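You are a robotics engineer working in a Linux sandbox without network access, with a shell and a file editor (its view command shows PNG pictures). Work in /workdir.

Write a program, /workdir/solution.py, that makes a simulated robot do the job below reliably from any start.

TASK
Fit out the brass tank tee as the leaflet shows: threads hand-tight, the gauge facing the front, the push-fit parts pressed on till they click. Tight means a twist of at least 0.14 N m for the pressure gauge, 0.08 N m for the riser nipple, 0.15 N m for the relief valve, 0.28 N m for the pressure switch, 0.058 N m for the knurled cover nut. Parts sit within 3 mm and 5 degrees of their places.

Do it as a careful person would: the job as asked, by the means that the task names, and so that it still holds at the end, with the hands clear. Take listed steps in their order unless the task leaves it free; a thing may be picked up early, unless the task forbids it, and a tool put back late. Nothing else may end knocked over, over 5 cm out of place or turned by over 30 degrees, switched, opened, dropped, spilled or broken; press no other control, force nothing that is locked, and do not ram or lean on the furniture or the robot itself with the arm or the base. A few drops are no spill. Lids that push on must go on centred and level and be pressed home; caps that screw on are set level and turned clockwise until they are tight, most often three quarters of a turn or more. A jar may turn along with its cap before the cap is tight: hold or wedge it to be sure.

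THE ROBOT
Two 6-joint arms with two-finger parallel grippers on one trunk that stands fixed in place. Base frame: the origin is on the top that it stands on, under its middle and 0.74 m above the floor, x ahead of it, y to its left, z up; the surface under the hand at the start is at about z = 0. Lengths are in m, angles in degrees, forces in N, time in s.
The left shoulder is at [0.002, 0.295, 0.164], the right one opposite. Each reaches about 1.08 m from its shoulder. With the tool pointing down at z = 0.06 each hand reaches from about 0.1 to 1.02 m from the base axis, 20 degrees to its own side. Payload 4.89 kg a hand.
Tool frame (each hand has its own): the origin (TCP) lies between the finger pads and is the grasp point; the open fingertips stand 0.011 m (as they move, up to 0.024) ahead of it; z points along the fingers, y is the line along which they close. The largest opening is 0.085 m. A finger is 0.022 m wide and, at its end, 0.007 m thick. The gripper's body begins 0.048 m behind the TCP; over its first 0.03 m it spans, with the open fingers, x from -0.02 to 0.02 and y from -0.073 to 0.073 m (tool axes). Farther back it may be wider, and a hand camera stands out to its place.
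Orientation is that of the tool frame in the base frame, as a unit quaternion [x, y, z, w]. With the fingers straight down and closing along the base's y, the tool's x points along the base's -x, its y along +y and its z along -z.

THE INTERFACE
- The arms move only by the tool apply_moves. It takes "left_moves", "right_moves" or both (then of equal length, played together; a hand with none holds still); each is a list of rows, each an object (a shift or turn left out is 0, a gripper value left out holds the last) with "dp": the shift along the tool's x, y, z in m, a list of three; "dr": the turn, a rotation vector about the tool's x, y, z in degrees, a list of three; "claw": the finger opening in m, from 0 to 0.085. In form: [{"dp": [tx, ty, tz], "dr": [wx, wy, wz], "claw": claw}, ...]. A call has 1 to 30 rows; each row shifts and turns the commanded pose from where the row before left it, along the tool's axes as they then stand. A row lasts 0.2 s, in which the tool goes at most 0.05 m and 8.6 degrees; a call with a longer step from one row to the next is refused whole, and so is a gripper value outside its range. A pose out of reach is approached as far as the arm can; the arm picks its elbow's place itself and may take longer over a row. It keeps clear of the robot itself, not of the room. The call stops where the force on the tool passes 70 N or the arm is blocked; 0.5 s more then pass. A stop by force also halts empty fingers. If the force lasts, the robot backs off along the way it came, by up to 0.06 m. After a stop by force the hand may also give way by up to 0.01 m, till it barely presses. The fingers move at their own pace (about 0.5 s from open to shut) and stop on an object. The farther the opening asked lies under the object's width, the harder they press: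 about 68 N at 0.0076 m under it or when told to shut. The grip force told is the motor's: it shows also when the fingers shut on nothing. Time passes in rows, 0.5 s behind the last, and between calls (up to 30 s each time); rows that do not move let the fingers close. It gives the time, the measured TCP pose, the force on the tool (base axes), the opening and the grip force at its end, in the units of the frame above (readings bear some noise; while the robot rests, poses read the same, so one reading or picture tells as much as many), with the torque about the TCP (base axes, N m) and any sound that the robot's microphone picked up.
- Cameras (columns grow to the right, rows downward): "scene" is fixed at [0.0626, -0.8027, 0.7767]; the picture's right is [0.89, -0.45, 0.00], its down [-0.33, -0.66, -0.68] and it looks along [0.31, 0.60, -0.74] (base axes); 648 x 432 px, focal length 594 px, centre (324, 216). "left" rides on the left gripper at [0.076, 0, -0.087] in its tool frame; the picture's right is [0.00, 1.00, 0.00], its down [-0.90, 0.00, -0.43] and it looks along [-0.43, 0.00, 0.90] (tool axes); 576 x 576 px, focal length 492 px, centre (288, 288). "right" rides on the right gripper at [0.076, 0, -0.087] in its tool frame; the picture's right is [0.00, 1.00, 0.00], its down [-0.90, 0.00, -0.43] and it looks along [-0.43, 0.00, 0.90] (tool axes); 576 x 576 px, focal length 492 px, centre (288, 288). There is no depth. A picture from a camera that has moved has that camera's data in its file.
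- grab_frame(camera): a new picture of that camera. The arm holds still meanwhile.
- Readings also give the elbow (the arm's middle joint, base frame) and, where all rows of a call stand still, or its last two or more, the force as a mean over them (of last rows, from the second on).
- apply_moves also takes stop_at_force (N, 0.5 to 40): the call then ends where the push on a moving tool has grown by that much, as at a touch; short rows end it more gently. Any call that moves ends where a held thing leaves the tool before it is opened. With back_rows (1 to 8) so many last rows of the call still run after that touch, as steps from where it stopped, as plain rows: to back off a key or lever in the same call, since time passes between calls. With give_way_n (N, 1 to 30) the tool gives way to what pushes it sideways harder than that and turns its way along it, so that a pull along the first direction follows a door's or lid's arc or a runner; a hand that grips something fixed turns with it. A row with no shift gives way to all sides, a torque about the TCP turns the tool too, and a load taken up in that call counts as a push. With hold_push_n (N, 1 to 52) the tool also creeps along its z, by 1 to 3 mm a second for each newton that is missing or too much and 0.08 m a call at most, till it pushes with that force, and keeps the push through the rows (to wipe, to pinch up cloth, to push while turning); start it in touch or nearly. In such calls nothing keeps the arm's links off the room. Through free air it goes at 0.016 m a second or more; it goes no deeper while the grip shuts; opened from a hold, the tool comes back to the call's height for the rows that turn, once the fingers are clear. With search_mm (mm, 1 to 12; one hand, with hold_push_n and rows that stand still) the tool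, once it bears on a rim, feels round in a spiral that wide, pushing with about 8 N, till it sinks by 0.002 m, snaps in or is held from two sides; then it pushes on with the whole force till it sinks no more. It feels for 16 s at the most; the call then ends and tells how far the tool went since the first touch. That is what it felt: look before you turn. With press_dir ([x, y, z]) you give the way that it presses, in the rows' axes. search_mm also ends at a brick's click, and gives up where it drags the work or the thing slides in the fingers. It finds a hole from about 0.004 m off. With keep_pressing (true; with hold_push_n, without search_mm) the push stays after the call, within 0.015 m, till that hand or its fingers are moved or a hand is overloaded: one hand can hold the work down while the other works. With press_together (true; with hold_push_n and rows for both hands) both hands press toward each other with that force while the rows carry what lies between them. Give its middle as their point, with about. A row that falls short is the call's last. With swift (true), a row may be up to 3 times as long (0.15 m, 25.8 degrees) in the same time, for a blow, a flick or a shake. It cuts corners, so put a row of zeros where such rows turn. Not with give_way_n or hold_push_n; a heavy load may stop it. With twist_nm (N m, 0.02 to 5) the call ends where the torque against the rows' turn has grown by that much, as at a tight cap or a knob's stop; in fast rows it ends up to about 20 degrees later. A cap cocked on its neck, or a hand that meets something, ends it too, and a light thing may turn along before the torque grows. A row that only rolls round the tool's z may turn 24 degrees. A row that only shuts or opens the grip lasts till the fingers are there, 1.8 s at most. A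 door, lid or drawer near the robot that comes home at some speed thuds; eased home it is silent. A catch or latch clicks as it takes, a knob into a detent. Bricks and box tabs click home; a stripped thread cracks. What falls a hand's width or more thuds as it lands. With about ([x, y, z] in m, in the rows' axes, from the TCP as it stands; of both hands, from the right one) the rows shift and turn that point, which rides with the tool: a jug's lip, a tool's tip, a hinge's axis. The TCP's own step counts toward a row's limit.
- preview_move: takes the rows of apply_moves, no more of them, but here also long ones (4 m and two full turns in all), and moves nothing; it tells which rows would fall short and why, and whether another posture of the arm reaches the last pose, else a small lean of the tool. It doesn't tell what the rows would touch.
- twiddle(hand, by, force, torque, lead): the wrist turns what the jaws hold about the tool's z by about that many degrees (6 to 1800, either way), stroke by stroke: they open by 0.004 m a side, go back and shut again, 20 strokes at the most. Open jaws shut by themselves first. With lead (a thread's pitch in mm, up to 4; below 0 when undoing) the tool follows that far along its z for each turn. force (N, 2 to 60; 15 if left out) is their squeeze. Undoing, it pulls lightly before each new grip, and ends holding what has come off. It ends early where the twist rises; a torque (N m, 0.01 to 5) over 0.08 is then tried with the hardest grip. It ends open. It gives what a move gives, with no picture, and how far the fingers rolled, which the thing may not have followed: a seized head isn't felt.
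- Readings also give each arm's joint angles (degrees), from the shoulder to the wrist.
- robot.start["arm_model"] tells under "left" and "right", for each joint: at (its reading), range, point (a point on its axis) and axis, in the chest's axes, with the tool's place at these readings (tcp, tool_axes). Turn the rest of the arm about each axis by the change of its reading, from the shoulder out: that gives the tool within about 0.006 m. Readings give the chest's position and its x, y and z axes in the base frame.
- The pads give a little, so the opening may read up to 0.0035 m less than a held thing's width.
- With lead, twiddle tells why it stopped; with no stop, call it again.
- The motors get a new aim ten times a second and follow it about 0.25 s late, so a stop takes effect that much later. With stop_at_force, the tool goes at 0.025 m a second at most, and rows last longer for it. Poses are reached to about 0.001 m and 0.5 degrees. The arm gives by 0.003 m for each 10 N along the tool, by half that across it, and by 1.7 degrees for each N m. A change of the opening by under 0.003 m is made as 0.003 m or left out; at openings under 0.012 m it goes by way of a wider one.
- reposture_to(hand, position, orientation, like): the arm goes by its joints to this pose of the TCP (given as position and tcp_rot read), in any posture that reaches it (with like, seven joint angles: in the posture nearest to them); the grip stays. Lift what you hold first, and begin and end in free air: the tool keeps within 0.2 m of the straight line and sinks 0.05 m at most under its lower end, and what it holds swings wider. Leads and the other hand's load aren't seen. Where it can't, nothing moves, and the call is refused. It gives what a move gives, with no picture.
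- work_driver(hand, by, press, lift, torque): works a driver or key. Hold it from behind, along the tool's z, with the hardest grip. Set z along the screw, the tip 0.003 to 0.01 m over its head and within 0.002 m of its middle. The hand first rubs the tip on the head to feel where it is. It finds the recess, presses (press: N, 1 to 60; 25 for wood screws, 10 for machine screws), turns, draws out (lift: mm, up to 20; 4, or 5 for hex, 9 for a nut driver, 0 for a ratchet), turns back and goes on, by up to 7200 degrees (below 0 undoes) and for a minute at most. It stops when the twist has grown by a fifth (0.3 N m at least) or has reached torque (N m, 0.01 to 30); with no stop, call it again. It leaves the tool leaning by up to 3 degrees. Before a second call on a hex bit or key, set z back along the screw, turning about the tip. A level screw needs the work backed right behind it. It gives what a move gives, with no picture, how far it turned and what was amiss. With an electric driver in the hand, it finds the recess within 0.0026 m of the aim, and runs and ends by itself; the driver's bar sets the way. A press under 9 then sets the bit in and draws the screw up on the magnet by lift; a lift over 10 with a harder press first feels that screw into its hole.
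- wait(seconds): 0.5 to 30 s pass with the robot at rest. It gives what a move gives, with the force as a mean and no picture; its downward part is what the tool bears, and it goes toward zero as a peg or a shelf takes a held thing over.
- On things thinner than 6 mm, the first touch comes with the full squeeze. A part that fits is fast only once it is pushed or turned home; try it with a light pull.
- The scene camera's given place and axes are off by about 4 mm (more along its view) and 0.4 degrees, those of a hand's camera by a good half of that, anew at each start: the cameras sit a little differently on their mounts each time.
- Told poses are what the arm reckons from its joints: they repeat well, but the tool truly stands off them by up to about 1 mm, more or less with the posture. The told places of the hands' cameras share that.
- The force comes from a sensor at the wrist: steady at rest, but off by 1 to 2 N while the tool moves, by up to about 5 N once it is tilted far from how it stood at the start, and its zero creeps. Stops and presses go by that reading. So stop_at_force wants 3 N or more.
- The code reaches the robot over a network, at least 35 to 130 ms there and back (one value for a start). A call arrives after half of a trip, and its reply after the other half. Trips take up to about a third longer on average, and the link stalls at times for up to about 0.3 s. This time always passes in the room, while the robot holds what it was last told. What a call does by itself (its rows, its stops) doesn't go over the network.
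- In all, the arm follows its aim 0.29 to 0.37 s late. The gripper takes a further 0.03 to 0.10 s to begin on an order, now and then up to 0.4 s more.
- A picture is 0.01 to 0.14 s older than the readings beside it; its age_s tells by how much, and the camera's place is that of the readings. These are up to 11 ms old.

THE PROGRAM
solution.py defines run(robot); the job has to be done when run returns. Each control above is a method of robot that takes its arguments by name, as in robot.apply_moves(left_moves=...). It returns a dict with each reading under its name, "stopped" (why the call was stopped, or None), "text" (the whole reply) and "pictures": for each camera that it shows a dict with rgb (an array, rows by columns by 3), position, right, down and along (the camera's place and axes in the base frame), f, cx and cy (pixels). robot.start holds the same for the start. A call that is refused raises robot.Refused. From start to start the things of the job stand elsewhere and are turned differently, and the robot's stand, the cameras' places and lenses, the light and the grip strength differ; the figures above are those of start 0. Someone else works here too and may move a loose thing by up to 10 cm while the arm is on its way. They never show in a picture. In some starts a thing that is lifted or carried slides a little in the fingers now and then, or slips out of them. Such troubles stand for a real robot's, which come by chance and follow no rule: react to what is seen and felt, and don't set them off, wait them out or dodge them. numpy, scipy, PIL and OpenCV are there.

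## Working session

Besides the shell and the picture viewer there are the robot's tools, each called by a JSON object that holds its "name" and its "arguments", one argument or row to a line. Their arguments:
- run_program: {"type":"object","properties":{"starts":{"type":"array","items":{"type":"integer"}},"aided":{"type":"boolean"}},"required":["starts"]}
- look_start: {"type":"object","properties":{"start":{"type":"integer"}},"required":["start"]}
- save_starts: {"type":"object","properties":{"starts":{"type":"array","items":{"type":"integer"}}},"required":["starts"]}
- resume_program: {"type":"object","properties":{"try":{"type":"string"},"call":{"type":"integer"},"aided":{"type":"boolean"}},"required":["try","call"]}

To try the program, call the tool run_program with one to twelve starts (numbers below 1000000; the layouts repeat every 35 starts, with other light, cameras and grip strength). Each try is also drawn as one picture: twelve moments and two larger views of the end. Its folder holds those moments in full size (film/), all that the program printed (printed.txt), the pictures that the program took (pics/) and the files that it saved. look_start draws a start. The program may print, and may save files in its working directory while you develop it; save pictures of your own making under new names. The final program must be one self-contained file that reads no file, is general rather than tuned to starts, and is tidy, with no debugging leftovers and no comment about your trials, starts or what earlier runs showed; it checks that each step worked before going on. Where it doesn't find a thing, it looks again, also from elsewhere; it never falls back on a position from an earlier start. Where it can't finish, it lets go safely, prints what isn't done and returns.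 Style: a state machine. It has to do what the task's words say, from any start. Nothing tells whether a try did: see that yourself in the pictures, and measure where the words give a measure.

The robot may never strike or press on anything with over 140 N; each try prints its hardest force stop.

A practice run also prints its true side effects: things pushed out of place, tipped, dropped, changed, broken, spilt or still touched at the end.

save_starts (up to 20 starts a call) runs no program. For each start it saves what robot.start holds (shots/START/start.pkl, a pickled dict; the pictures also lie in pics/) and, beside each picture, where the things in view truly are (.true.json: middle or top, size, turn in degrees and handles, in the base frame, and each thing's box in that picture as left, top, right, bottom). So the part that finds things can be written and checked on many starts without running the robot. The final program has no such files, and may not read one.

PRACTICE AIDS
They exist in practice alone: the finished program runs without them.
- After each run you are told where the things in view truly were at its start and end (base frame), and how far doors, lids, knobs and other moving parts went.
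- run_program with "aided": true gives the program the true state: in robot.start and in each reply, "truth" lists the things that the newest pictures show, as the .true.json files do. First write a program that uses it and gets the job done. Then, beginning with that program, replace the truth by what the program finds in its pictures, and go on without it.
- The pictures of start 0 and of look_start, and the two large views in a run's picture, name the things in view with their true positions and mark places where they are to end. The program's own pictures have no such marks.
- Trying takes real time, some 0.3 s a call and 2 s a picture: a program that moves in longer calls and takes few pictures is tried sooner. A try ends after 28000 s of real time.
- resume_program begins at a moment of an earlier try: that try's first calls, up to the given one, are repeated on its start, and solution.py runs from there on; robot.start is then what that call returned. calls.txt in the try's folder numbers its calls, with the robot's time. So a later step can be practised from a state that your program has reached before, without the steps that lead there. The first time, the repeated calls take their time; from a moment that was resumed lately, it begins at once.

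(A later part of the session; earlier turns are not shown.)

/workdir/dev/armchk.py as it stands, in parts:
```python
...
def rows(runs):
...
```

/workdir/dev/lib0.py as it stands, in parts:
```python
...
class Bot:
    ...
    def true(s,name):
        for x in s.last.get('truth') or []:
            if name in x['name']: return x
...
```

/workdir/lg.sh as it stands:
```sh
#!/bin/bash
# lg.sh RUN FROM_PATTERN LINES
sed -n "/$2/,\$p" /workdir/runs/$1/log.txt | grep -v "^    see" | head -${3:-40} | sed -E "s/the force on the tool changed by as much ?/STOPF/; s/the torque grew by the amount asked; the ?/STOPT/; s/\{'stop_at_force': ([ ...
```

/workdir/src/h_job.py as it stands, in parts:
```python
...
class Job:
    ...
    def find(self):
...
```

```bash
cd /workdir; ./lg.sh 045_start357 "^start_thread switch" 200 170 | grep -v "t0.34 p.*w0.046. $\|t0.1 p" | sed -n '1,45p'; echo ...; ./lg.sh 045_start357 "^slide_on valve" 22 190
```

```text
start_thread switch right t=578 real=468 lag0.1 h50.9 w0.0459
 . r {hold_push_n: 8} p[0.3165,-0.0085,0.2208] r-40.2 F[-6.7,-4.2,5.1] M0.02 w0.0459 
 . r t0.3 p[0.3168,-0.0087,0.2208] r-26.4 F[-4.7,-1.0,5.4] M0.07 w0.0459 
 . r f18 p[0.3168,-0.0087,0.2208] r-26.4 F[-2.4,-0.2,-5.3] M0.03 w0.0459 STOPF
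tighten switch right t=588 real=475 lag158.2 h4.2 w0.0459
 . r t0.34 p[0.3157,-0.0096,0.2195] r109.5 F[-2.1,5.8,0.0] M0.08 w0.0459 
 . r t0.34 p[0.3161,-0.0096,0.2194] r142.2 F[-1.9,5.8,0.6] M0.09 w0.0459 
 . r t0.34 p[0.3162,-0.0096,0.2194] r144.8 F[-2.9,5.6,0.5] M0.07 w0.0459 
 . r t0.34 p[0.3164,-0.0097,0.2193] r165.8 F[-1.8,5.8,0.1] M0.07 w0.0459 
 . r t0.34 p[0.3161,-0.0103,0.2192] r110.0 F[-1.5,-3.5,0.1] M0.08 w0.0459 
 . r t0.34 p[0.3159,-0.0103,0.2191] r142.7 F[-1.7,-3.8,1.2] M0.08 w0.0459 
 . r t0.34 p[0.3159,-0.0103,0.2191] r145.0 F[-1.1,-3.5,0.8] M0.08 w0.0459 
 . r t0.34 p[0.3158,-0.0103,0.219] r166.1 F[-1.7,-3.8,0.5] M0.08 w0.0459 
 . r t0.34 p[0.3158,-0.0098,0.219] r109.8 F[0.5,4.4,-0.1] M0.1 w0.0459 
 . r t0.34 p[0.3161,-0.0097,0.2189] r142.7 F[0.4,4.5,0.2] M0.08 w0.0459 
 . r t0.34 p[0.3161,-0.0097,0.2189] r144.9 F[1.3,4.1,0.2] M0.08 w0.0459 
 . r t0.34 p[0.3162,-0.0098,0.2188] r165.9 F[3.7,4.0,0.0] M0.08 w0.0459 
 . r t0.34 p[0.3158,-0.0102,0.2184] r109.9 F[-0.1,-3.5,0.8] M0.08 w0.0459 
 . r t0.34 p[0.3157,-0.0103,0.2183] r141.9 F[-0.2,-0.7,0.1] M0.08 w0.0459 
 . r t0.34 p[0.3157,-0.0103,0.2183] r144.3 F[0.0,-0.8,-0.5] M0.07 w0.0459 
 . r t0.34 p[0.3157,-0.0101,0.2182] r166.2 F[-1.4,-3.5,0.5] M0.08 w0.0459 
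 . r t0.34 p[0.3158,-0.0096,0.2177] r110.0 F[-0.8,-0.2,0.3] M0.08 w0.0459 
 . r t0.34 p[0.3159,-0.0097,0.2176] r142.5 F[0.7,-0.7,-0.5] M0.09 w0.0459 
 . r t0.34 p[0.3163,-0.0098,0.2176] r144.7 F[0.7,0.0,0.2] M0.07 w0.0459 
 . r t0.34 p[0.3162,-0.0098,0.2175] r166.5 F[3.2,0.0,0.1] M0.08 w0.0459 
 . r t0.34 p[0.3158,-0.01,0.2172] r109.9 F[-1.0,-0.3,-0.8] M0.09 w0.0459 
 . r t0.34 p[0.3158,-0.01,0.2172] r128.6 F[-0.4,-0.2,0.0] M-0.02 w0.0459 STOPT
 . r t1.0 p[0.3158,-0.01,0.2172] r128.6 F[-0.4,0.1,0.4] M0.0 w0.0459 
 . r t1.0 p[0.3157,-0.01,0.2172] r128.9 F[-0.2,-0.1,0.2] M0.43 w0.0459 
 . r t1.0 p[0.3157,-0.01,0.2172] r129.2 F[-0.1,-0.2,0.1] M0.43 w0.0459 
 . r t1.0 p[0.3157,-0.01,0.2172] r130.0 F[0.0,-0.5,0.2] M0.45 w0.0459 
 . r t1.0 p[0.3157,-0.01,0.2172] r130.4 F[-0.1,-0.2,0.2] M0.47 w0.0459 
 . r t1.0 p[0.3157,-0.01,0.2172] r131.1 F[-0.6,0.1,0.4] M0.47 w0.0459 
 . r t1.0 p[0.3157,-0.01,0.2171] r131.9 F[-0.4,-0.4,0.7] M0.5 w0.0459 
 . r t1.0 p[0.3157,-0.01,0.2171] r132.1 F[-0.4,-0.6,0.5] M0.5 w0.0459 
 . r t1.0 p[0.3157,-0.01,0.2171] r132.8 F[-0.6,-0.3,0.3] M0.51 w0.0459 
 . r t1.0 p[0.3157,-0.01,0.2171] r133.5 F[-0.1,-0.3,0.4] M0.52 w0.0459 
release switch right t=726 real=574 lag-1.6 h1.6 w0.0459
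check switch right t=729 real=576 
 fit 36 L0.54 s0.68 [-0.6 -0.6 -0. ] [-0. -0. -1.5] [316.6 -10.7 164. ] y178.6  true [0.316,-0.01,0.208] y179 t0 z0.164
 heading 36 s0.68 [316.6 -10.4 164. ] y178.6  true [0.316,-0.01,0.208] y179 t0 z0.164
find cover right t=729 real=579 
find gauge None t=729 real=579 
inspect gauge None t=729 real=579 
 heading 37 s0.79 [316.9 74.8 72. ] y20.5  true [0.316,0.075,0.11] y21 t0 z0.072
...
slide_on valve left t=1220 real=1027 lag0.2 h49.7 w0.0335
 . l f4 p[0.3166,-0.1748,0.1608] r-100.5 F[0.1,-0.5,-1.9] M0.01 w0.0335 STOPF
press valve left t=1225 real=1032 lag-11.8 h0.5 w0.0335
 . l f4 p[0.3175,-0.175,0.1909] r-100.5 F[0.0,-0.5,0.4] M0.01 w0.0192 STOPF
 . l {hold_push_n: 25} p[0.3176,-0.1758,0.1906] r-100.5 F[-2.7,3.4,25.8] M0.0 w0.0197 
 . l {hold_push_n: 38} p[0.3178,-0.1756,0.1905] r-100.6 F[-4.4,3.2,38.4] M0.02 w0.0197 
 . l {hold_push_n: 50} p[0.318,-0.1767,0.1892] r-100.6 F[-4.2,2.9,50.2] M0.02 w0.0181 [heard: snap]
 . l {} p[0.317,-0.1748,0.1897] r-100.6 F[0.2,-1.2,0.7] M0.01 w0.0173 the held thing left the tool; the comman 
release valve left t=1240 real=1044 
check valve left t=1243 real=1046 
 fit 65 L0.34 s0.65 [-0.2 0.1 -0. ] [-0. -0. -0.7] [ 317.3 -175. 83. ] y-0.6  true [0.311,-0.169,0.124] y-51 t0 z0.083
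 heading 65 s0.65 [ 317.3 -175. 83. ] y-0.6  true [0.311,-0.169,0.124] y-51 t0 z0.083
find pipe left t=1243 real=1049 
choose_grip pipe None t=1243 real=1049 
 plan True grip [ 0. 0. 98.] y-15.0 up[ 0. 0. -1.] goal [ 317.5 -175.1 140. ] y44.4 
pick pipe right t=1243 real=1049 
 fit 66 L0.48 s0.93 [0.9 0.2 0. ] [ 0. 0. -0.] [ 412.2 -340.1 6. ] y-0.0  true [0.411,-0.34,0.061] y0 t0 z0.006
 fit 67 L0.49 s0.77 [-0.4 -0.2 0. ] [0. 0. 0.] [ 411.8 -340.4 6. ] y-0.0  true [0.411,-0.34,0.061] y0 t0 z0.006
carry pipe right t=1278 real=1070 lag315.5 h-62.5 w0.0219
 inhand 68 L0.59 s0.87 [ 0.3 -0.5 -1.1] [-0. 0. -0.] [ 316.8 -176.3 210.8] y44.3 up[-0.01 0. 1. ] true [0.317,-0.176,0.265] y44 t1 z0.21
slide_on pipe right t=1283 real=1076 lag-0.2 h50.1 w0.0219
 . r f4 p[0.3172,-0.1752,0.2604] r-7.9 F[-0.5,-0.9,-0.7] M0.03 w0.0219 STOPF
```

```bash
cd /workdir; grep -n "^slide_on valve" -B9 runs/045_start357/log.txt | sed -E 's/ +/ /g; s/^[0-9]+.//' | cut -c1-170; ./lg.sh 045_start357 "^inspect gauge" 36 150 | grep -v " fit "; python3 - <<'E'
import re,glob
for f in sorted(glob.glob('runs/04*/log.txt')):
    t=open(f).read()
    a=t.rfind('\nstart_thread switch'); b=t.find('\nrelease switch',a)
    if a<0 or b<0: continue
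    seg=t[a:b].split('\n'); rows=[(float(re.search(r' r(-?[\d.]+) F',l).group(1)),float(re.search(r' M(-?[\d.]+)',l).group(1)),l) for l in seg if ' F[' in l]
    push=[r for r in rows if 'hold_push' in r[2] or 'search' in r[2]][-1]; k=next(i for i,r in enumerate(rows) if 'torque grew' in r[2] and i>4)
    nip=re.findall(r'check nipple.*\n.*true.*\] y(-?\d+)',t); end=re.search(r"'nipple': 'true.*?\] y(-?\d+)",t)
    print(f[5:-8],'h',re.search(r'p\[.*?, .*?, (.*?)\]',push[2]).group(1),'stop-catch',round((rows[k][0]-push[0]+90)%180-90,1),[(round(r[0]-rows[k][0],1),r[1]) for r in rows[k+1:]][-4:],re.search(r'lag\S+',t[b:]).group(0),'nipple',nip,end and end.group(1))
E
```

```text
find valve left t=1184 real=989 
choose_grip valve None t=1184 real=989 
 plan True grip [ 0. 0. 76.] y-105.0 up[ 0. 0. -1.] goal [ 317.5 -175.1 83. ] y0.1 up[0. 0. 1.]
pick valve left t=1184 real=989 
 fit 62 L0.62 s0.73 [-0. -0.9 -0. ] [ 0. -0. -0.2] [513.7 448.5 0.1] y-177.4 up[-0. -0. 1.] true [0.521, 0.448, 0.041] y-178 t0 z0.0
 fit 63 L0.64 s0.71 [-0.1 -0.4 -0. ] [ 0. -0. -0.1] [513.6 448.2 0.1] y-177.5 up[-0. -0. 1.] true [0.521, 0.448, 0.041] y-178 t0 z0.0
carry valve left t=1200 real=1003 lag182.3 h-10.5 w0.0335
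 inhand 64 L0.62 s0.78 [0.5 0.7 1.1] [ 0.1 -0. 0. ] [ 317.8 -174.7 152.4] y0.0 up[-0. -0. 1.] true [0.308, -0.175, 0.194] y0 t0 z0.153
 heading 64 s0.85 [ 317.8 -174.8 152.3] y38.5 up[-0. 0. 1.] true [0.308, -0.175, 0.194] y0 t0 z0.153
slide_on valve left t=1220 real=1027 lag0.2 h49.7 w0.0335
inspect gauge None t=729 real=579 
 heading 37 s0.79 [316.9 74.8 72. ] y20.5  true [0.316,0.075,0.11] y21 t0 z0.072
 plan True grip [ 0. 0. 61.] y-90.0 up[ 0. 0. -1.] goal [317. 74.9 72. ] y0.1 
pick gauge left t=734 real=583 
 . l f12 p[0.3169,0.0756,0.131] r-35.7 F[-0.3,0.3,0.0] M-0.01 w0.0227 STOPF
tighten gauge left t=758 real=602 lag19.0 h-2.0 w0.0227
 . l t0.22 p[0.317,0.0755,0.131] r-48.3 F[0.5,-0.1,-0.6] M-0.15 w0.0227 STOPT
 . l t1.0 p[0.317,0.0755,0.131] r-48.3 F[0.5,-0.5,-0.1] M-0.01 w0.0227 
 . l t1.0 p[0.317,0.0755,0.131] r-48.4 F[0.4,-0.4,-0.3] M0.25 w0.0227 
 . l t1.0 p[0.317,0.0755,0.131] r-49.0 F[0.2,-0.7,-0.4] M0.26 w0.0227 
 . l t1.0 p[0.317,0.0755,0.131] r-49.5 F[0.4,-0.8,-0.4] M0.26 w0.0227 
 . l t1.0 p[0.317,0.0754,0.131] r-50.1 F[0.3,-0.7,-0.4] M0.26 w0.0227 
 . l t1.0 p[0.317,0.0754,0.131] r-50.7 F[0.0,-0.8,-0.1] M0.26 w0.0227 
 . l t1.0 p[0.317,0.0754,0.1309] r-51.2 F[0.5,-0.6,0.0] M0.27 w0.0227 
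 . l t1.0 p[0.317,0.0754,0.1309] r-52.2 F[0.1,-0.9,0.3] M0.26 w0.0227 
 . l t1.0 p[0.317,0.0754,0.1309] r-52.7 F[0.2,-0.4,-0.5] M0.27 w0.0227 
 . l t1.0 p[0.317,0.0754,0.1309] r-53.3 F[0.2,-0.5,-0.4] M0.28 w0.0227 
 . l t1.0 p[0.317,0.0754,0.1309] r-53.9 F[0.1,-0.6,-0.2] M0.25 w0.0227 
 . l t1.0 p[0.317,0.0754,0.1309] r-54.4 F[0.1,-0.1,-0.2] M0.25 w0.0227 
 . l t1.0 p[0.317,0.0754,0.1309] r-54.7 F[-0.1,-0.1,0.1] M0.4 w0.0227 
release gauge left t=777 real=617 lag-0.2 h-2.1 w0.0227
check gauge left t=780 real=619 
 heading 40 s0.62 [317.4 75.4 72. ] y0.1  true [0.317,0.075,0.11] y0 t0 z0.072
find relief left t=780 real=622 
inspect relief None t=780 real=622 
 heading 41 s0.67 [317.1 -95.1 72. ] y20.2  true [0.313,-0.096,0.109] y20 t0 z0.072
 plan True grip [ 0. 0. 79.] y60.0 up[ 0. 0. -1.] goal [317.4 -95.1 72. ] y0.1 
pick relief right t=792 real=630 
 . r f12 p[0.3161,-0.0946,0.1507] r-47.3 F[-1.3,-0.3,0.0] M0.05 w0.0248 STOPF
tighten relief right t=806 real=639 lag20.1 h-0.3 w0.0248
 . r t0.23 p[0.3162,-0.0946,0.1507] r-34.5 F[-1.6,-0.4,0.2] M-0.17 w0.0248 STOPT
040_start38 h 0.2253 stop-catch -24.9 [(2.1, 0.55), (2.7, 0.56), (3.3, 0.56), (3.9, 0.56)] lag2.4 nipple ['-45'] -45
040_start62 h 0.2203 stop-catch -5.7 [(1.4, 0.52), (2.0, 0.53), (2.6, 0.51), (3.2, 0.52)] lag1.9 nipple ['-46'] -46
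040_start75 h 0.2208 stop-catch 8.4 [(0.1, 0.26), (0.1, 0.59)] lag-0.2 nipple ['-46'] -46
041_start214 h 0.2197 stop-catch -0.2 [(0.1, 0.28), (0.1, 0.59)] lag0.1 nipple ['-45'] -45
041_start44 h 0.2205 stop-catch -0.1 [(0.0, 0.21), (0.1, 0.5)] lag0.1 nipple ['-45'] -45
041_start63 h 0.2212 stop-catch 4.9 [(-0.9, 0.54), (-1.5, 0.55), (-2.1, 0.54), (-2.7, 0.53)] lag2.3 nipple ['-45'] -45
041_start65 h 0.2207 stop-catch 5.5 [(-1.5, 0.55), (-2.1, 0.55), (-2.7, 0.53), (-3.4, 0.53)] lag2.1 nipple ['-45'] -45
041_start73 h 0.2253 stop-catch 3.1 [(-0.1, 0.16), (-0.6, 0.15), (-1.0, 0.34), (-1.1, 0.52)] lag1.8 nipple ['-45'] -44
041_start90 h 0.2218 stop-catch 5.5 [(-1.5, 0.53), (-2.1, 0.54), (-2.7, 0.55), (-3.3, 0.54)] lag2.0 nipple ['-45'] -45
044_start350 h 0.22 stop-catch -5.3 [(1.4, 0.54), (2.0, 0.55), (2.6, 0.55), (3.3, 0.54)] lag2.3 nipple ['-45'] -45
044_start351 h 0.2209 stop-catch -5.6 [(2.1, 0.52), (2.7, 0.52), (3.3, 0.52), (3.9, 0.52)] lag2.2 nipple ['-45'] -44
044_start356 h 0.2193 stop-catch -3.0 [(0.0, 0.01), (0.1, 0.25), (0.3, 0.52), (1.1, 0.54)] lag1.8 nipple ['-41'] -45
044_start357 h 0.2202 stop-catch -3.8 [(0.2, 0.17), (0.5, 0.17), (0.6, 0.54), (1.3, 0.54)] lag2.5 nipple ['-45'] -45
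044_start44 h 0.2202 stop-catch 5.6 [(0.1, 0.11), (0.4, 0.12), (0.7, 0.37), (0.8, 0.48)] lag-6.7 nipple ['-45'] -45
045_start357 h 0.2208 stop-catch -11.2 [(3.3, 0.5), (3.5, 0.5), (4.2, 0.51), (4.9, 0.52)] lag-1.6 nipple ['-45'] -45
```

```bash
cd /workdir && wc -l src/*.py && cat mk.sh && cat src/h_job.py
```

```text
  235 src/a_geom.py
  117 src/b_parts.py
  108 src/c_arm.py
  285 src/d_motion.py
  300 src/e_vision.py
  161 src/f_plan.py
  176 src/g_find.py
  378 src/h_job.py
 1760 total
#!/bin/bash
cd /workdir; cat src/[a-h]_*.py "$@" > solution.py; python3 -m py_compile solution.py


# ---------------------------------------------------------------- the job

PATIENCE = 14      # fresh starts with one part after which the job is given up
HOVER = 0.07       # height over its goal to which a part is brought
ROLL_END = 166     # the wrist turns this far either way
PRESS_OPENING = {'valve': 0.019, 'pipe': 0.011, 'cap': 0.0}


class Job:
    """The state machine. Each state returns the next; a Setback leads to recover."""

    def __init__(self, robot):
        self.cell, self.steps, self.tries = Cell(robot), list(STEPS), Counter()
        self.album = [Picture(hand, robot.start['pictures'][hand.name]) for hand in self.cell.hands]
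        self.plan, self.surveyed, self.fitted = None, False, []
        self.jolted = False  # whether something has fallen near the fitted parts
        self.tried = []    # hands and tool poses with which the part has been tried
        self.unloaded = 0  # the torque reading with open fingers

    @property
    def step(self):
        return self.steps[0]

    @property
    def thing(self):
        return self.cell.things[self.step.part]

    @property
    def seat(self):
        return self.cell.things[self.step.base].pose @ shift(*self.step.seat)

    @property
    def hand(self):
        return self.plan.hand

    @property
    def held(self):
        return self.hand.measured @ self.thing.hold

    @property
    def height(self):
        return self.held[2, 3] - self.plan.goal[2, 3]

    @property
    def lag(self):
        """The clockwise turn, from -15 degrees on, that brings the held part round to its heading."""
        return (heading(self.held) - heading(self.plan.goal) + 15) % (self.step.repeat or 360) - 15

    @property
    def askew(self):
        return bool(self.step.repeat) and abs(wrap(heading(self.thing.pose) - heading(self.seat), self.step.repeat)) > 4.5

    def run(self):
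        state = self.look_around
        while state:
            try:
                state = state()
            except Setback as setback:
                print(f'{self.step.title}: {setback}')
                self.tries[self.step.part] += 1
                self.jolted |= isinstance(setback, Slip) and self.cell.over_tee(self.thing.fell)
                state = self.recover if self.tries[self.step.part] < PATIENCE + 3 else self.finish

    # ------------------------------------------------------------ states

    def look_around(self):
        for hand in self.cell.hands:
            hand.grip(0.085)
            hand.unfold()
            hand.park()
        survey(self.cell, self.album)
        self.surveyed = True
        for thing in sorted(self.cell.things.values(), key=lambda thing: -thing.shape.size):
            if thing.pose is None:
                with suppress(Setback):
                    locate(self.cell, thing, usual_rests(self.cell, thing), album=self.album, distances=[0.52])
        return self.find

    def find(self):
        self.plan, thing = None, self.thing
        if self.tries[self.step.part] >= PATIENCE:
            return self.finish
        if self.step in self.fitted:
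            return self.inspect
        fell_on = thing.fell is not None and np.linalg.norm(thing.fell[:2] - self.seat[:2, 3]) < 0.03
        likely = [shift(z=0.004) @ self.seat] * bool(fell_on)
        if not thing.sure and not locate(self.cell, thing, usual_rests(self.cell, thing), likely=likely):
            self.tries[self.step.part] += 2
            thing.fell = self.cell.things['tee'].pose[:3, 3] + self.cell.dice.normal(size=3) * [0.1, 0.3, 0]
            raise Setback('it was not found')
        if not self.jolted:
            return self.choose_grip
        self.steps[:0] = [step for step in self.fitted if step.repeat and all(other.base != step.part for other in self.fitted)]
        self.jolted = False
        return self.find

    def inspect(self):
        """See from the front whether a fitted part has been knocked round; if so, take hold of it again."""
        thing, others = self.thing, self.cell.scenery(self.thing)
        points = apply(thing.pose, thing.shape.skin(thing.shape.size / 7)[0])
        picture = look(self.cell, points, 0.22, others, yaws=range(-60, 61, 30))
        if picture:
            thing.pose = fit_heading(thing.shape, thing.pose, picture, others, SEATED)
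        if self.askew:
            self.plan = next(fitting_plans(self.cell, self.step, self.seat), None)
            if self.plan and self.tries[self.step.part] < 3:
                return self.pick
            print(f'{self.step.title}: it has been knocked round, and is left so')
            self.fitted.remove(self.step)
        return self.go_on

    def choose_grip(self):
        """Take the part so that it can be fitted; failing that, so that it can first be moved to a free spot."""
        for plan in chain(fitting_plans(self.cell, self.step, self.seat), moving_plans(self.cell, self.step), shoving_plans(self.cell, self.step)):
            errors = [deviation(pose, self.thing.pose @ plan.grip) for hand, pose in self.tried if hand is plan.hand]
            shifts, turns = np.linalg.norm(np.reshape(errors, (-1, 2, 3)), axis=2).T
            if ((shifts > 0.006) | (turns > 25)).all() and not (plan.width and (shifts < 0.04).sum() >= 3):
                self.plan = plan
                return self.pick if plan.width else self.shove
        self.thing.sure, self.tried = False, []
        raise Setback('no grip reaches it')

    def pick(self):
        hand, thing, plan = self.hand, self.thing, self.plan
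        planned = thing.pose @ plan.grip
        self.tried.append((hand, planned))
        hand.grip(plan.opening)
        hand.travel(planned @ shift(z=-APPROACH), [planned])
        for _ in range(2):
            track(self.cell, thing, hand)
            error = deviation(planned, thing.pose @ plan.grip)
            if np.linalg.norm(error[:3]) > 0.006 or np.linalg.norm(error[3:]) > 10:
                raise Setback('it has moved')
            stopped = hand.line(thing.pose @ plan.grip, 0.005, stop_at_force=8)
            short = deviation(hand.pose, thing.pose @ plan.grip)[:3]
            if stopped and np.linalg.norm(short) > 0.007:
                thing.sure = False
                raise Setback(f'the fingers did not get round it: {stopped}')
            if stopped:
                break
        self.take(shift(z=short[2]) @ inverse(plan.grip), plan.width)
        if self.lift(12):
            return self.carry
        if not plan.final or np.linalg.norm(thing.pose[:3, 3] - plan.goal[:3, 3]) > 0.01:
            raise Setback('it is stuck')
        return self.tighten if self.step.joint == 'thread' else self.swivel

    def shove(self):
        hand, thing, start = self.hand, self.thing, self.thing.pose @ self.plan.grip
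        self.tried.append((hand, start))
        hand.park()
        hand.grip(0)
        hand.travel(start @ shift(z=-APPROACH), [start, self.plan.goal @ self.plan.grip])
        thing.sure = False
        if hand.line(start, 0.005, stop_at_force=6) or hand.line(self.plan.goal @ self.plan.grip, 0.005, stop_at_force=8):
            raise Setback('the fingers met something')
        thing.pose, thing.fell = self.plan.goal, self.plan.goal[:3, 3]
        hand.withdraw()
        hand.grip(0.085)
        self.tries[self.step.part] += 1
        return self.find

    def carry(self):
        """Bring the part over its goal, and see how it sits in the fingers."""
        hand, thing, shape = self.hand, self.thing, self.thing.shape
        tool = self.plan.goal @ inverse(thing.hold)
        hand.travel(shift(z=HOVER) @ tool, [shift(z=up) @ tool @ turn(Z, roll) for up, roll in product((0, HOVER), range(0, 360, 45))])
        picture, others = Picture(hand), self.cell.scenery()
        pose = fit_in_hand(shape, thing.hold, picture, others)
        if self.plan.final and self.step.jaws == DODECAGON:  # it can roll from flat to flat
            pose = fit_heading(shape, pose, picture, others, ROLLED)
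        if self.plan.final and not picture.confirms(shape, pose, others):
            raise Setback('it does not sit right in the fingers')
        thing.hold = inverse(hand.measured) @ pose
        hand.line(shift(z=0.05) @ self.plan.goal @ inverse(thing.hold), 0.01)
        if not self.plan.final:
            return self.set_down
        return self.start_thread if self.step.joint == 'thread' else self.slide_on

    def set_down(self):
        self.lower()
        if self.height > 0.006:
            self.push(5, True)
        self.let_go(self.plan.goal)
        self.hand.withdraw()
        track(self.cell, self.thing, self.hand)
        self.tries[self.step.part] += 1
        return self.find

    def slide_on(self):
        """Lower the part over what takes it, and feel round for the way on if it bears on the rim."""
        self.hand.clicked = False
        self.lower()
        if self.height > (0.012 if self.step.joint == 'push' else 0.003):
            self.push(15 if self.step.joint == 'push' else 8, True)
        if self.height > 0.012:
            raise Setback('it does not go on')
        return self.press if self.step.joint == 'push' else self.release

    def start_thread(self):
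        """Press the part into the mouth of its thread, give it a first twist and try it with a pull; search if it comes free."""
        hand, step = self.hand, self.step
        entry = shift(z=0.028) @ self.plan.goal @ inverse(self.thing.hold)
        for search in (False, True):
            hand.line(entry, 0.015)
            self.push(8, search)
            if self.height < 0.02 and not self.turn_part(14, 2, 0.3) and not self.lift(18, 0.005):
                self.thing.hold = inverse(hand.pose) @ shift(z=step.turns * step.pitch - self.height) @ self.held
                self.thing.pose = self.held
                return self.tighten
        raise Setback('its thread did not catch')

    def tighten(self):
        """Turn stroke by stroke, slowly wherever the thread may end; from a stop on, by degrees till the twist stays up."""
        hand, step, foot, creeping = self.hand, self.step, self.held[:2, 3], 0
        if step not in self.fitted:
            self.regrip(foot, 1)
        for _ in range(120):
            if hand.joints[5] > ROLL_END - 4:
                self.regrip(foot, 1)
            if creeping:
                self.turn_part(3 if step.part == 'nut' else 0.6, 3, 1.0)
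                creeping -= 1
            else:
                lag = self.lag + (step.repeat or 360) * (self.lag < -10)
                degrees, stride = (360, 5) if step.part == 'nut' else (lag + 13, 1.2) if lag < 27 else (lag - 22, 8)
                creeping = 20 * bool(self.turn_part(min(ROLL_END - hand.joints[5], degrees), stride, 0.7 * step.twist))
                foot = foot + 0.00008 * np.clip(hand.reading('ft_force')[:2], -10, 10)
            if hand.reading('moment')[2] - self.unloaded > step.twist * (1.35 if step.repeat and self.lag > 2.5 else 1):
                return self.unscrew if step.repeat and abs(self.lag) > 4.5 and step not in self.fitted else self.release
        raise Setback('it did not come tight')

    def unscrew(self):
        """Take out a part that has come tight facing the wrong way, so that it can be started anew."""
        foot = self.held[:2, 3]
        for _ in range(2 * self.step.turns):
            self.regrip(foot, -1)
            self.turn_part(-ROLL_END - self.hand.joints[5], 3, 1.5 * self.step.twist)
            if self.lift(25):
                self.tries[self.step.part] += 1
                return self.carry if self.tries[self.step.part] < PATIENCE else self.recover
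        raise Setback('it does not come out again')

    def press(self):
        """Let go and push on the part's top with the fingertips till it clicks."""
        hand, goal, opening = self.hand, self.plan.goal, PRESS_OPENING[self.step.part]
        top = self.thing.shape.corners[:, 2].max()
        tool = shift(*self.held[:2, 3], goal[2, 3]) @ grasp(top + fingertip(opening), heading(hand.pose))
        self.let_go(goal)
        hand.line(shift(z=0.014) @ tool)
        hand.grip(opening)
        hand.line(shift(z=-0.006) @ tool, 0.002, stop_at_force=4)
        for force in (25, 38, 50, 52):
            if not hand.clicked:
                hand.follow([hand.pose] * 8, hold_push_n=force)
        hand.line(shift(z=0.02) @ tool)
        if not hand.clicked:
            raise Setback('it did not click')
        return self.release

    def swivel(self):
        """Bring a part that is on round to its heading; if it won't turn, pull it off to put it on anew."""
        if self.askew and self.turn_part(wrap(self.lag), 1.5, 0.6) and self.lift(40):
            return self.carry
        return self.release

    def release(self):
        self.let_go(self.plan.goal)
        self.hand.line(shift(z=0.075) @ self.hand.pose, 0.02)
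        return self.check

    def check(self):
        thing, foot = self.thing, self.plan.goal[:3, 3]
        picture = track(self.cell, thing, self.hand)
        if self.step.repeat:
            thing.pose = fit_heading(thing.shape, thing.pose, picture, self.cell.scenery(thing), SEATED)
        if np.linalg.norm(thing.pose[:3, 3] - foot) > 0.004:
            raise Setback('it does not sit in its place')
        thing.pose = shift(*foot) @ turn(Z, heading(thing.pose))
        if self.askew and self.tries[self.step.part] < PATIENCE - 2:
            raise Setback('it faces the wrong way')
        self.fitted += [self.step] * (self.step not in self.fitted)
        return self.go_on

    def go_on(self):
        self.tries[self.steps.pop(0).part], self.tried = 0, []
        return self.find if self.steps else self.finish

    def recover(self):
        """Leave a held part where it is fast; else, by turns, try again with it or take it back. Then draw the hand away."""
        tries = self.tries[self.step.part]
        if self.plan and self.hand.load:
            if self.hand.pose[2, 3] < self.plan.goal[2, 3] + self.step.hold + 0.06 and not self.lift(20):
                self.let_go(self.held)
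            else:
                if tries % 2 == 0 or tries >= PATIENCE:
                    self.plan.goal, self.plan.final = self.thing.pose, False
                return self.carry
        if self.plan:
            self.hand.grip(max(self.plan.opening, self.hand.opening + 0.012 * (self.hand.reading('grasp_force') > 5)))
            if min(np.linalg.norm((self.hand.pose - place)[:3, 3]) for place in (self.thing.pose, self.plan.goal)) < 0.15:
                self.hand.withdraw()
        if self.surveyed:
            return self.find
        return self.look_around if tries < 3 else self.finish

    def finish(self):
        for hand in self.cell.hands:
            with suppress(Setback):
                if hand.load:
                    hand.line(shift(z=-hand.pose[2, 3]) @ hand.pose, 0.005, stop_at_force=4)
                    self.let_go(self.held)
                    hand.withdraw()
                hand.park()
        missing = [step.title for step in STEPS if step not in self.fitted]
        print('Not done: ' + ', '.join(missing) if missing else 'All parts are fitted.')

    # ------------------------------------------------------------ what the states do with the hand

    def take(self, hold, width):
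        self.unloaded = self.hand.reading('moment')[2]
        self.hand.grip(0)
        if abs(self.hand.opening - width) > 0.004:
            self.thing.sure = False
            raise Setback('the fingers did not get it')
        self.thing.hold, self.hand.load = hold, self.thing

    def let_go(self, pose):
        self.thing.pose, self.thing.hold, self.hand.load = pose, None, None
        self.hand.grip(opened(self.plan.width))

    def lift(self, force, further=0.06):
        """Raise the held part, gently at first. Returns False if it holds fast against that force."""
        if self.hand.line(shift(z=0.012) @ self.hand.pose, 0.002, stop_at_force=force):
            return False
        self.hand.line(shift(z=further) @ self.hand.pose, 0.02)
        return True

    def lower(self):
        """Feel the held part down onto its goal."""
        tool = self.plan.goal @ inverse(self.thing.hold)
        stopped = self.hand.line(shift(z=-0.012) @ tool, 0.0025, stop_at_force=4) or 'it met nothing'
        if 'force' not in stopped:
            raise Setback(f'it did not come down on its place: {stopped}')

    def push(self, force, search):
        """Press the held part straight down, with or without feeling round for the way in."""
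        options = {'hold_push_n': force, 'press_dir': (-self.hand.pose[2, :3]).tolist(), **({'search_mm': 4} if search else {})}
        self.hand.follow([self.hand.pose] * (3 if search else 16), **options)

    def turn_part(self, degrees, stride, twist):
        """Turn the held part clockwise along its thread, till the torque has grown by twist. Returns why it was stopped, or None."""
        axis, tool = self.hand.pose @ self.thing.hold, inverse(self.thing.hold)
        angles = np.linspace(0, degrees, int(np.ceil(abs(degrees) / stride)) + 1)[1:]
        poses = [axis @ shift(z=-self.step.pitch * angle / 360) @ turn(Z, -angle) @ tool for angle in angles]
        return self.hand.follow(poses, twist_nm=max(twist, 0.1))

    def regrip(self, foot, sense):
        """Open, roll the wrist back against the sense of turning to where the part can be held again, and shut on its axis."""
        hand, step = self.hand, self.step
        rise = np.clip((hand.pose @ self.thing.hold - self.plan.goal)[2, 3], 0, step.turns * step.pitch)
        part = shift(*foot, self.plan.goal[2, 3] + rise) @ turn(Z, heading(self.held))
        yaw = min(step.jaws or range(0, 360, 2), key=lambda yaw: abs(wrap(heading(part) + yaw - heading(hand.pose))))
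        back = sense * hand.joints[5] + ROLL_END
        back = sense * (back - back % (360 // len(step.jaws) if step.jaws else 1))
        lift = 0.032 * (step.part == 'switch')
        self.thing.pose, self.thing.hold, hand.load = part, None, None
        hand.grip(0.07 if step.jaws == FLATS else step.width + 0.014)
        hand.line(shift(z=lift) @ part @ grasp(step.hold, yaw))
        hand.follow([shift(z=lift) @ part @ grasp(step.hold, yaw + angle) for angle in np.linspace(0, back, int(abs(back) / 20) + 2)[1:]])
        hand.line(part @ grasp(step.hold, yaw + back))
        self.take(inverse(grasp(step.hold, yaw + back)), step.width)


def run(robot):
    Job(robot).run()
```

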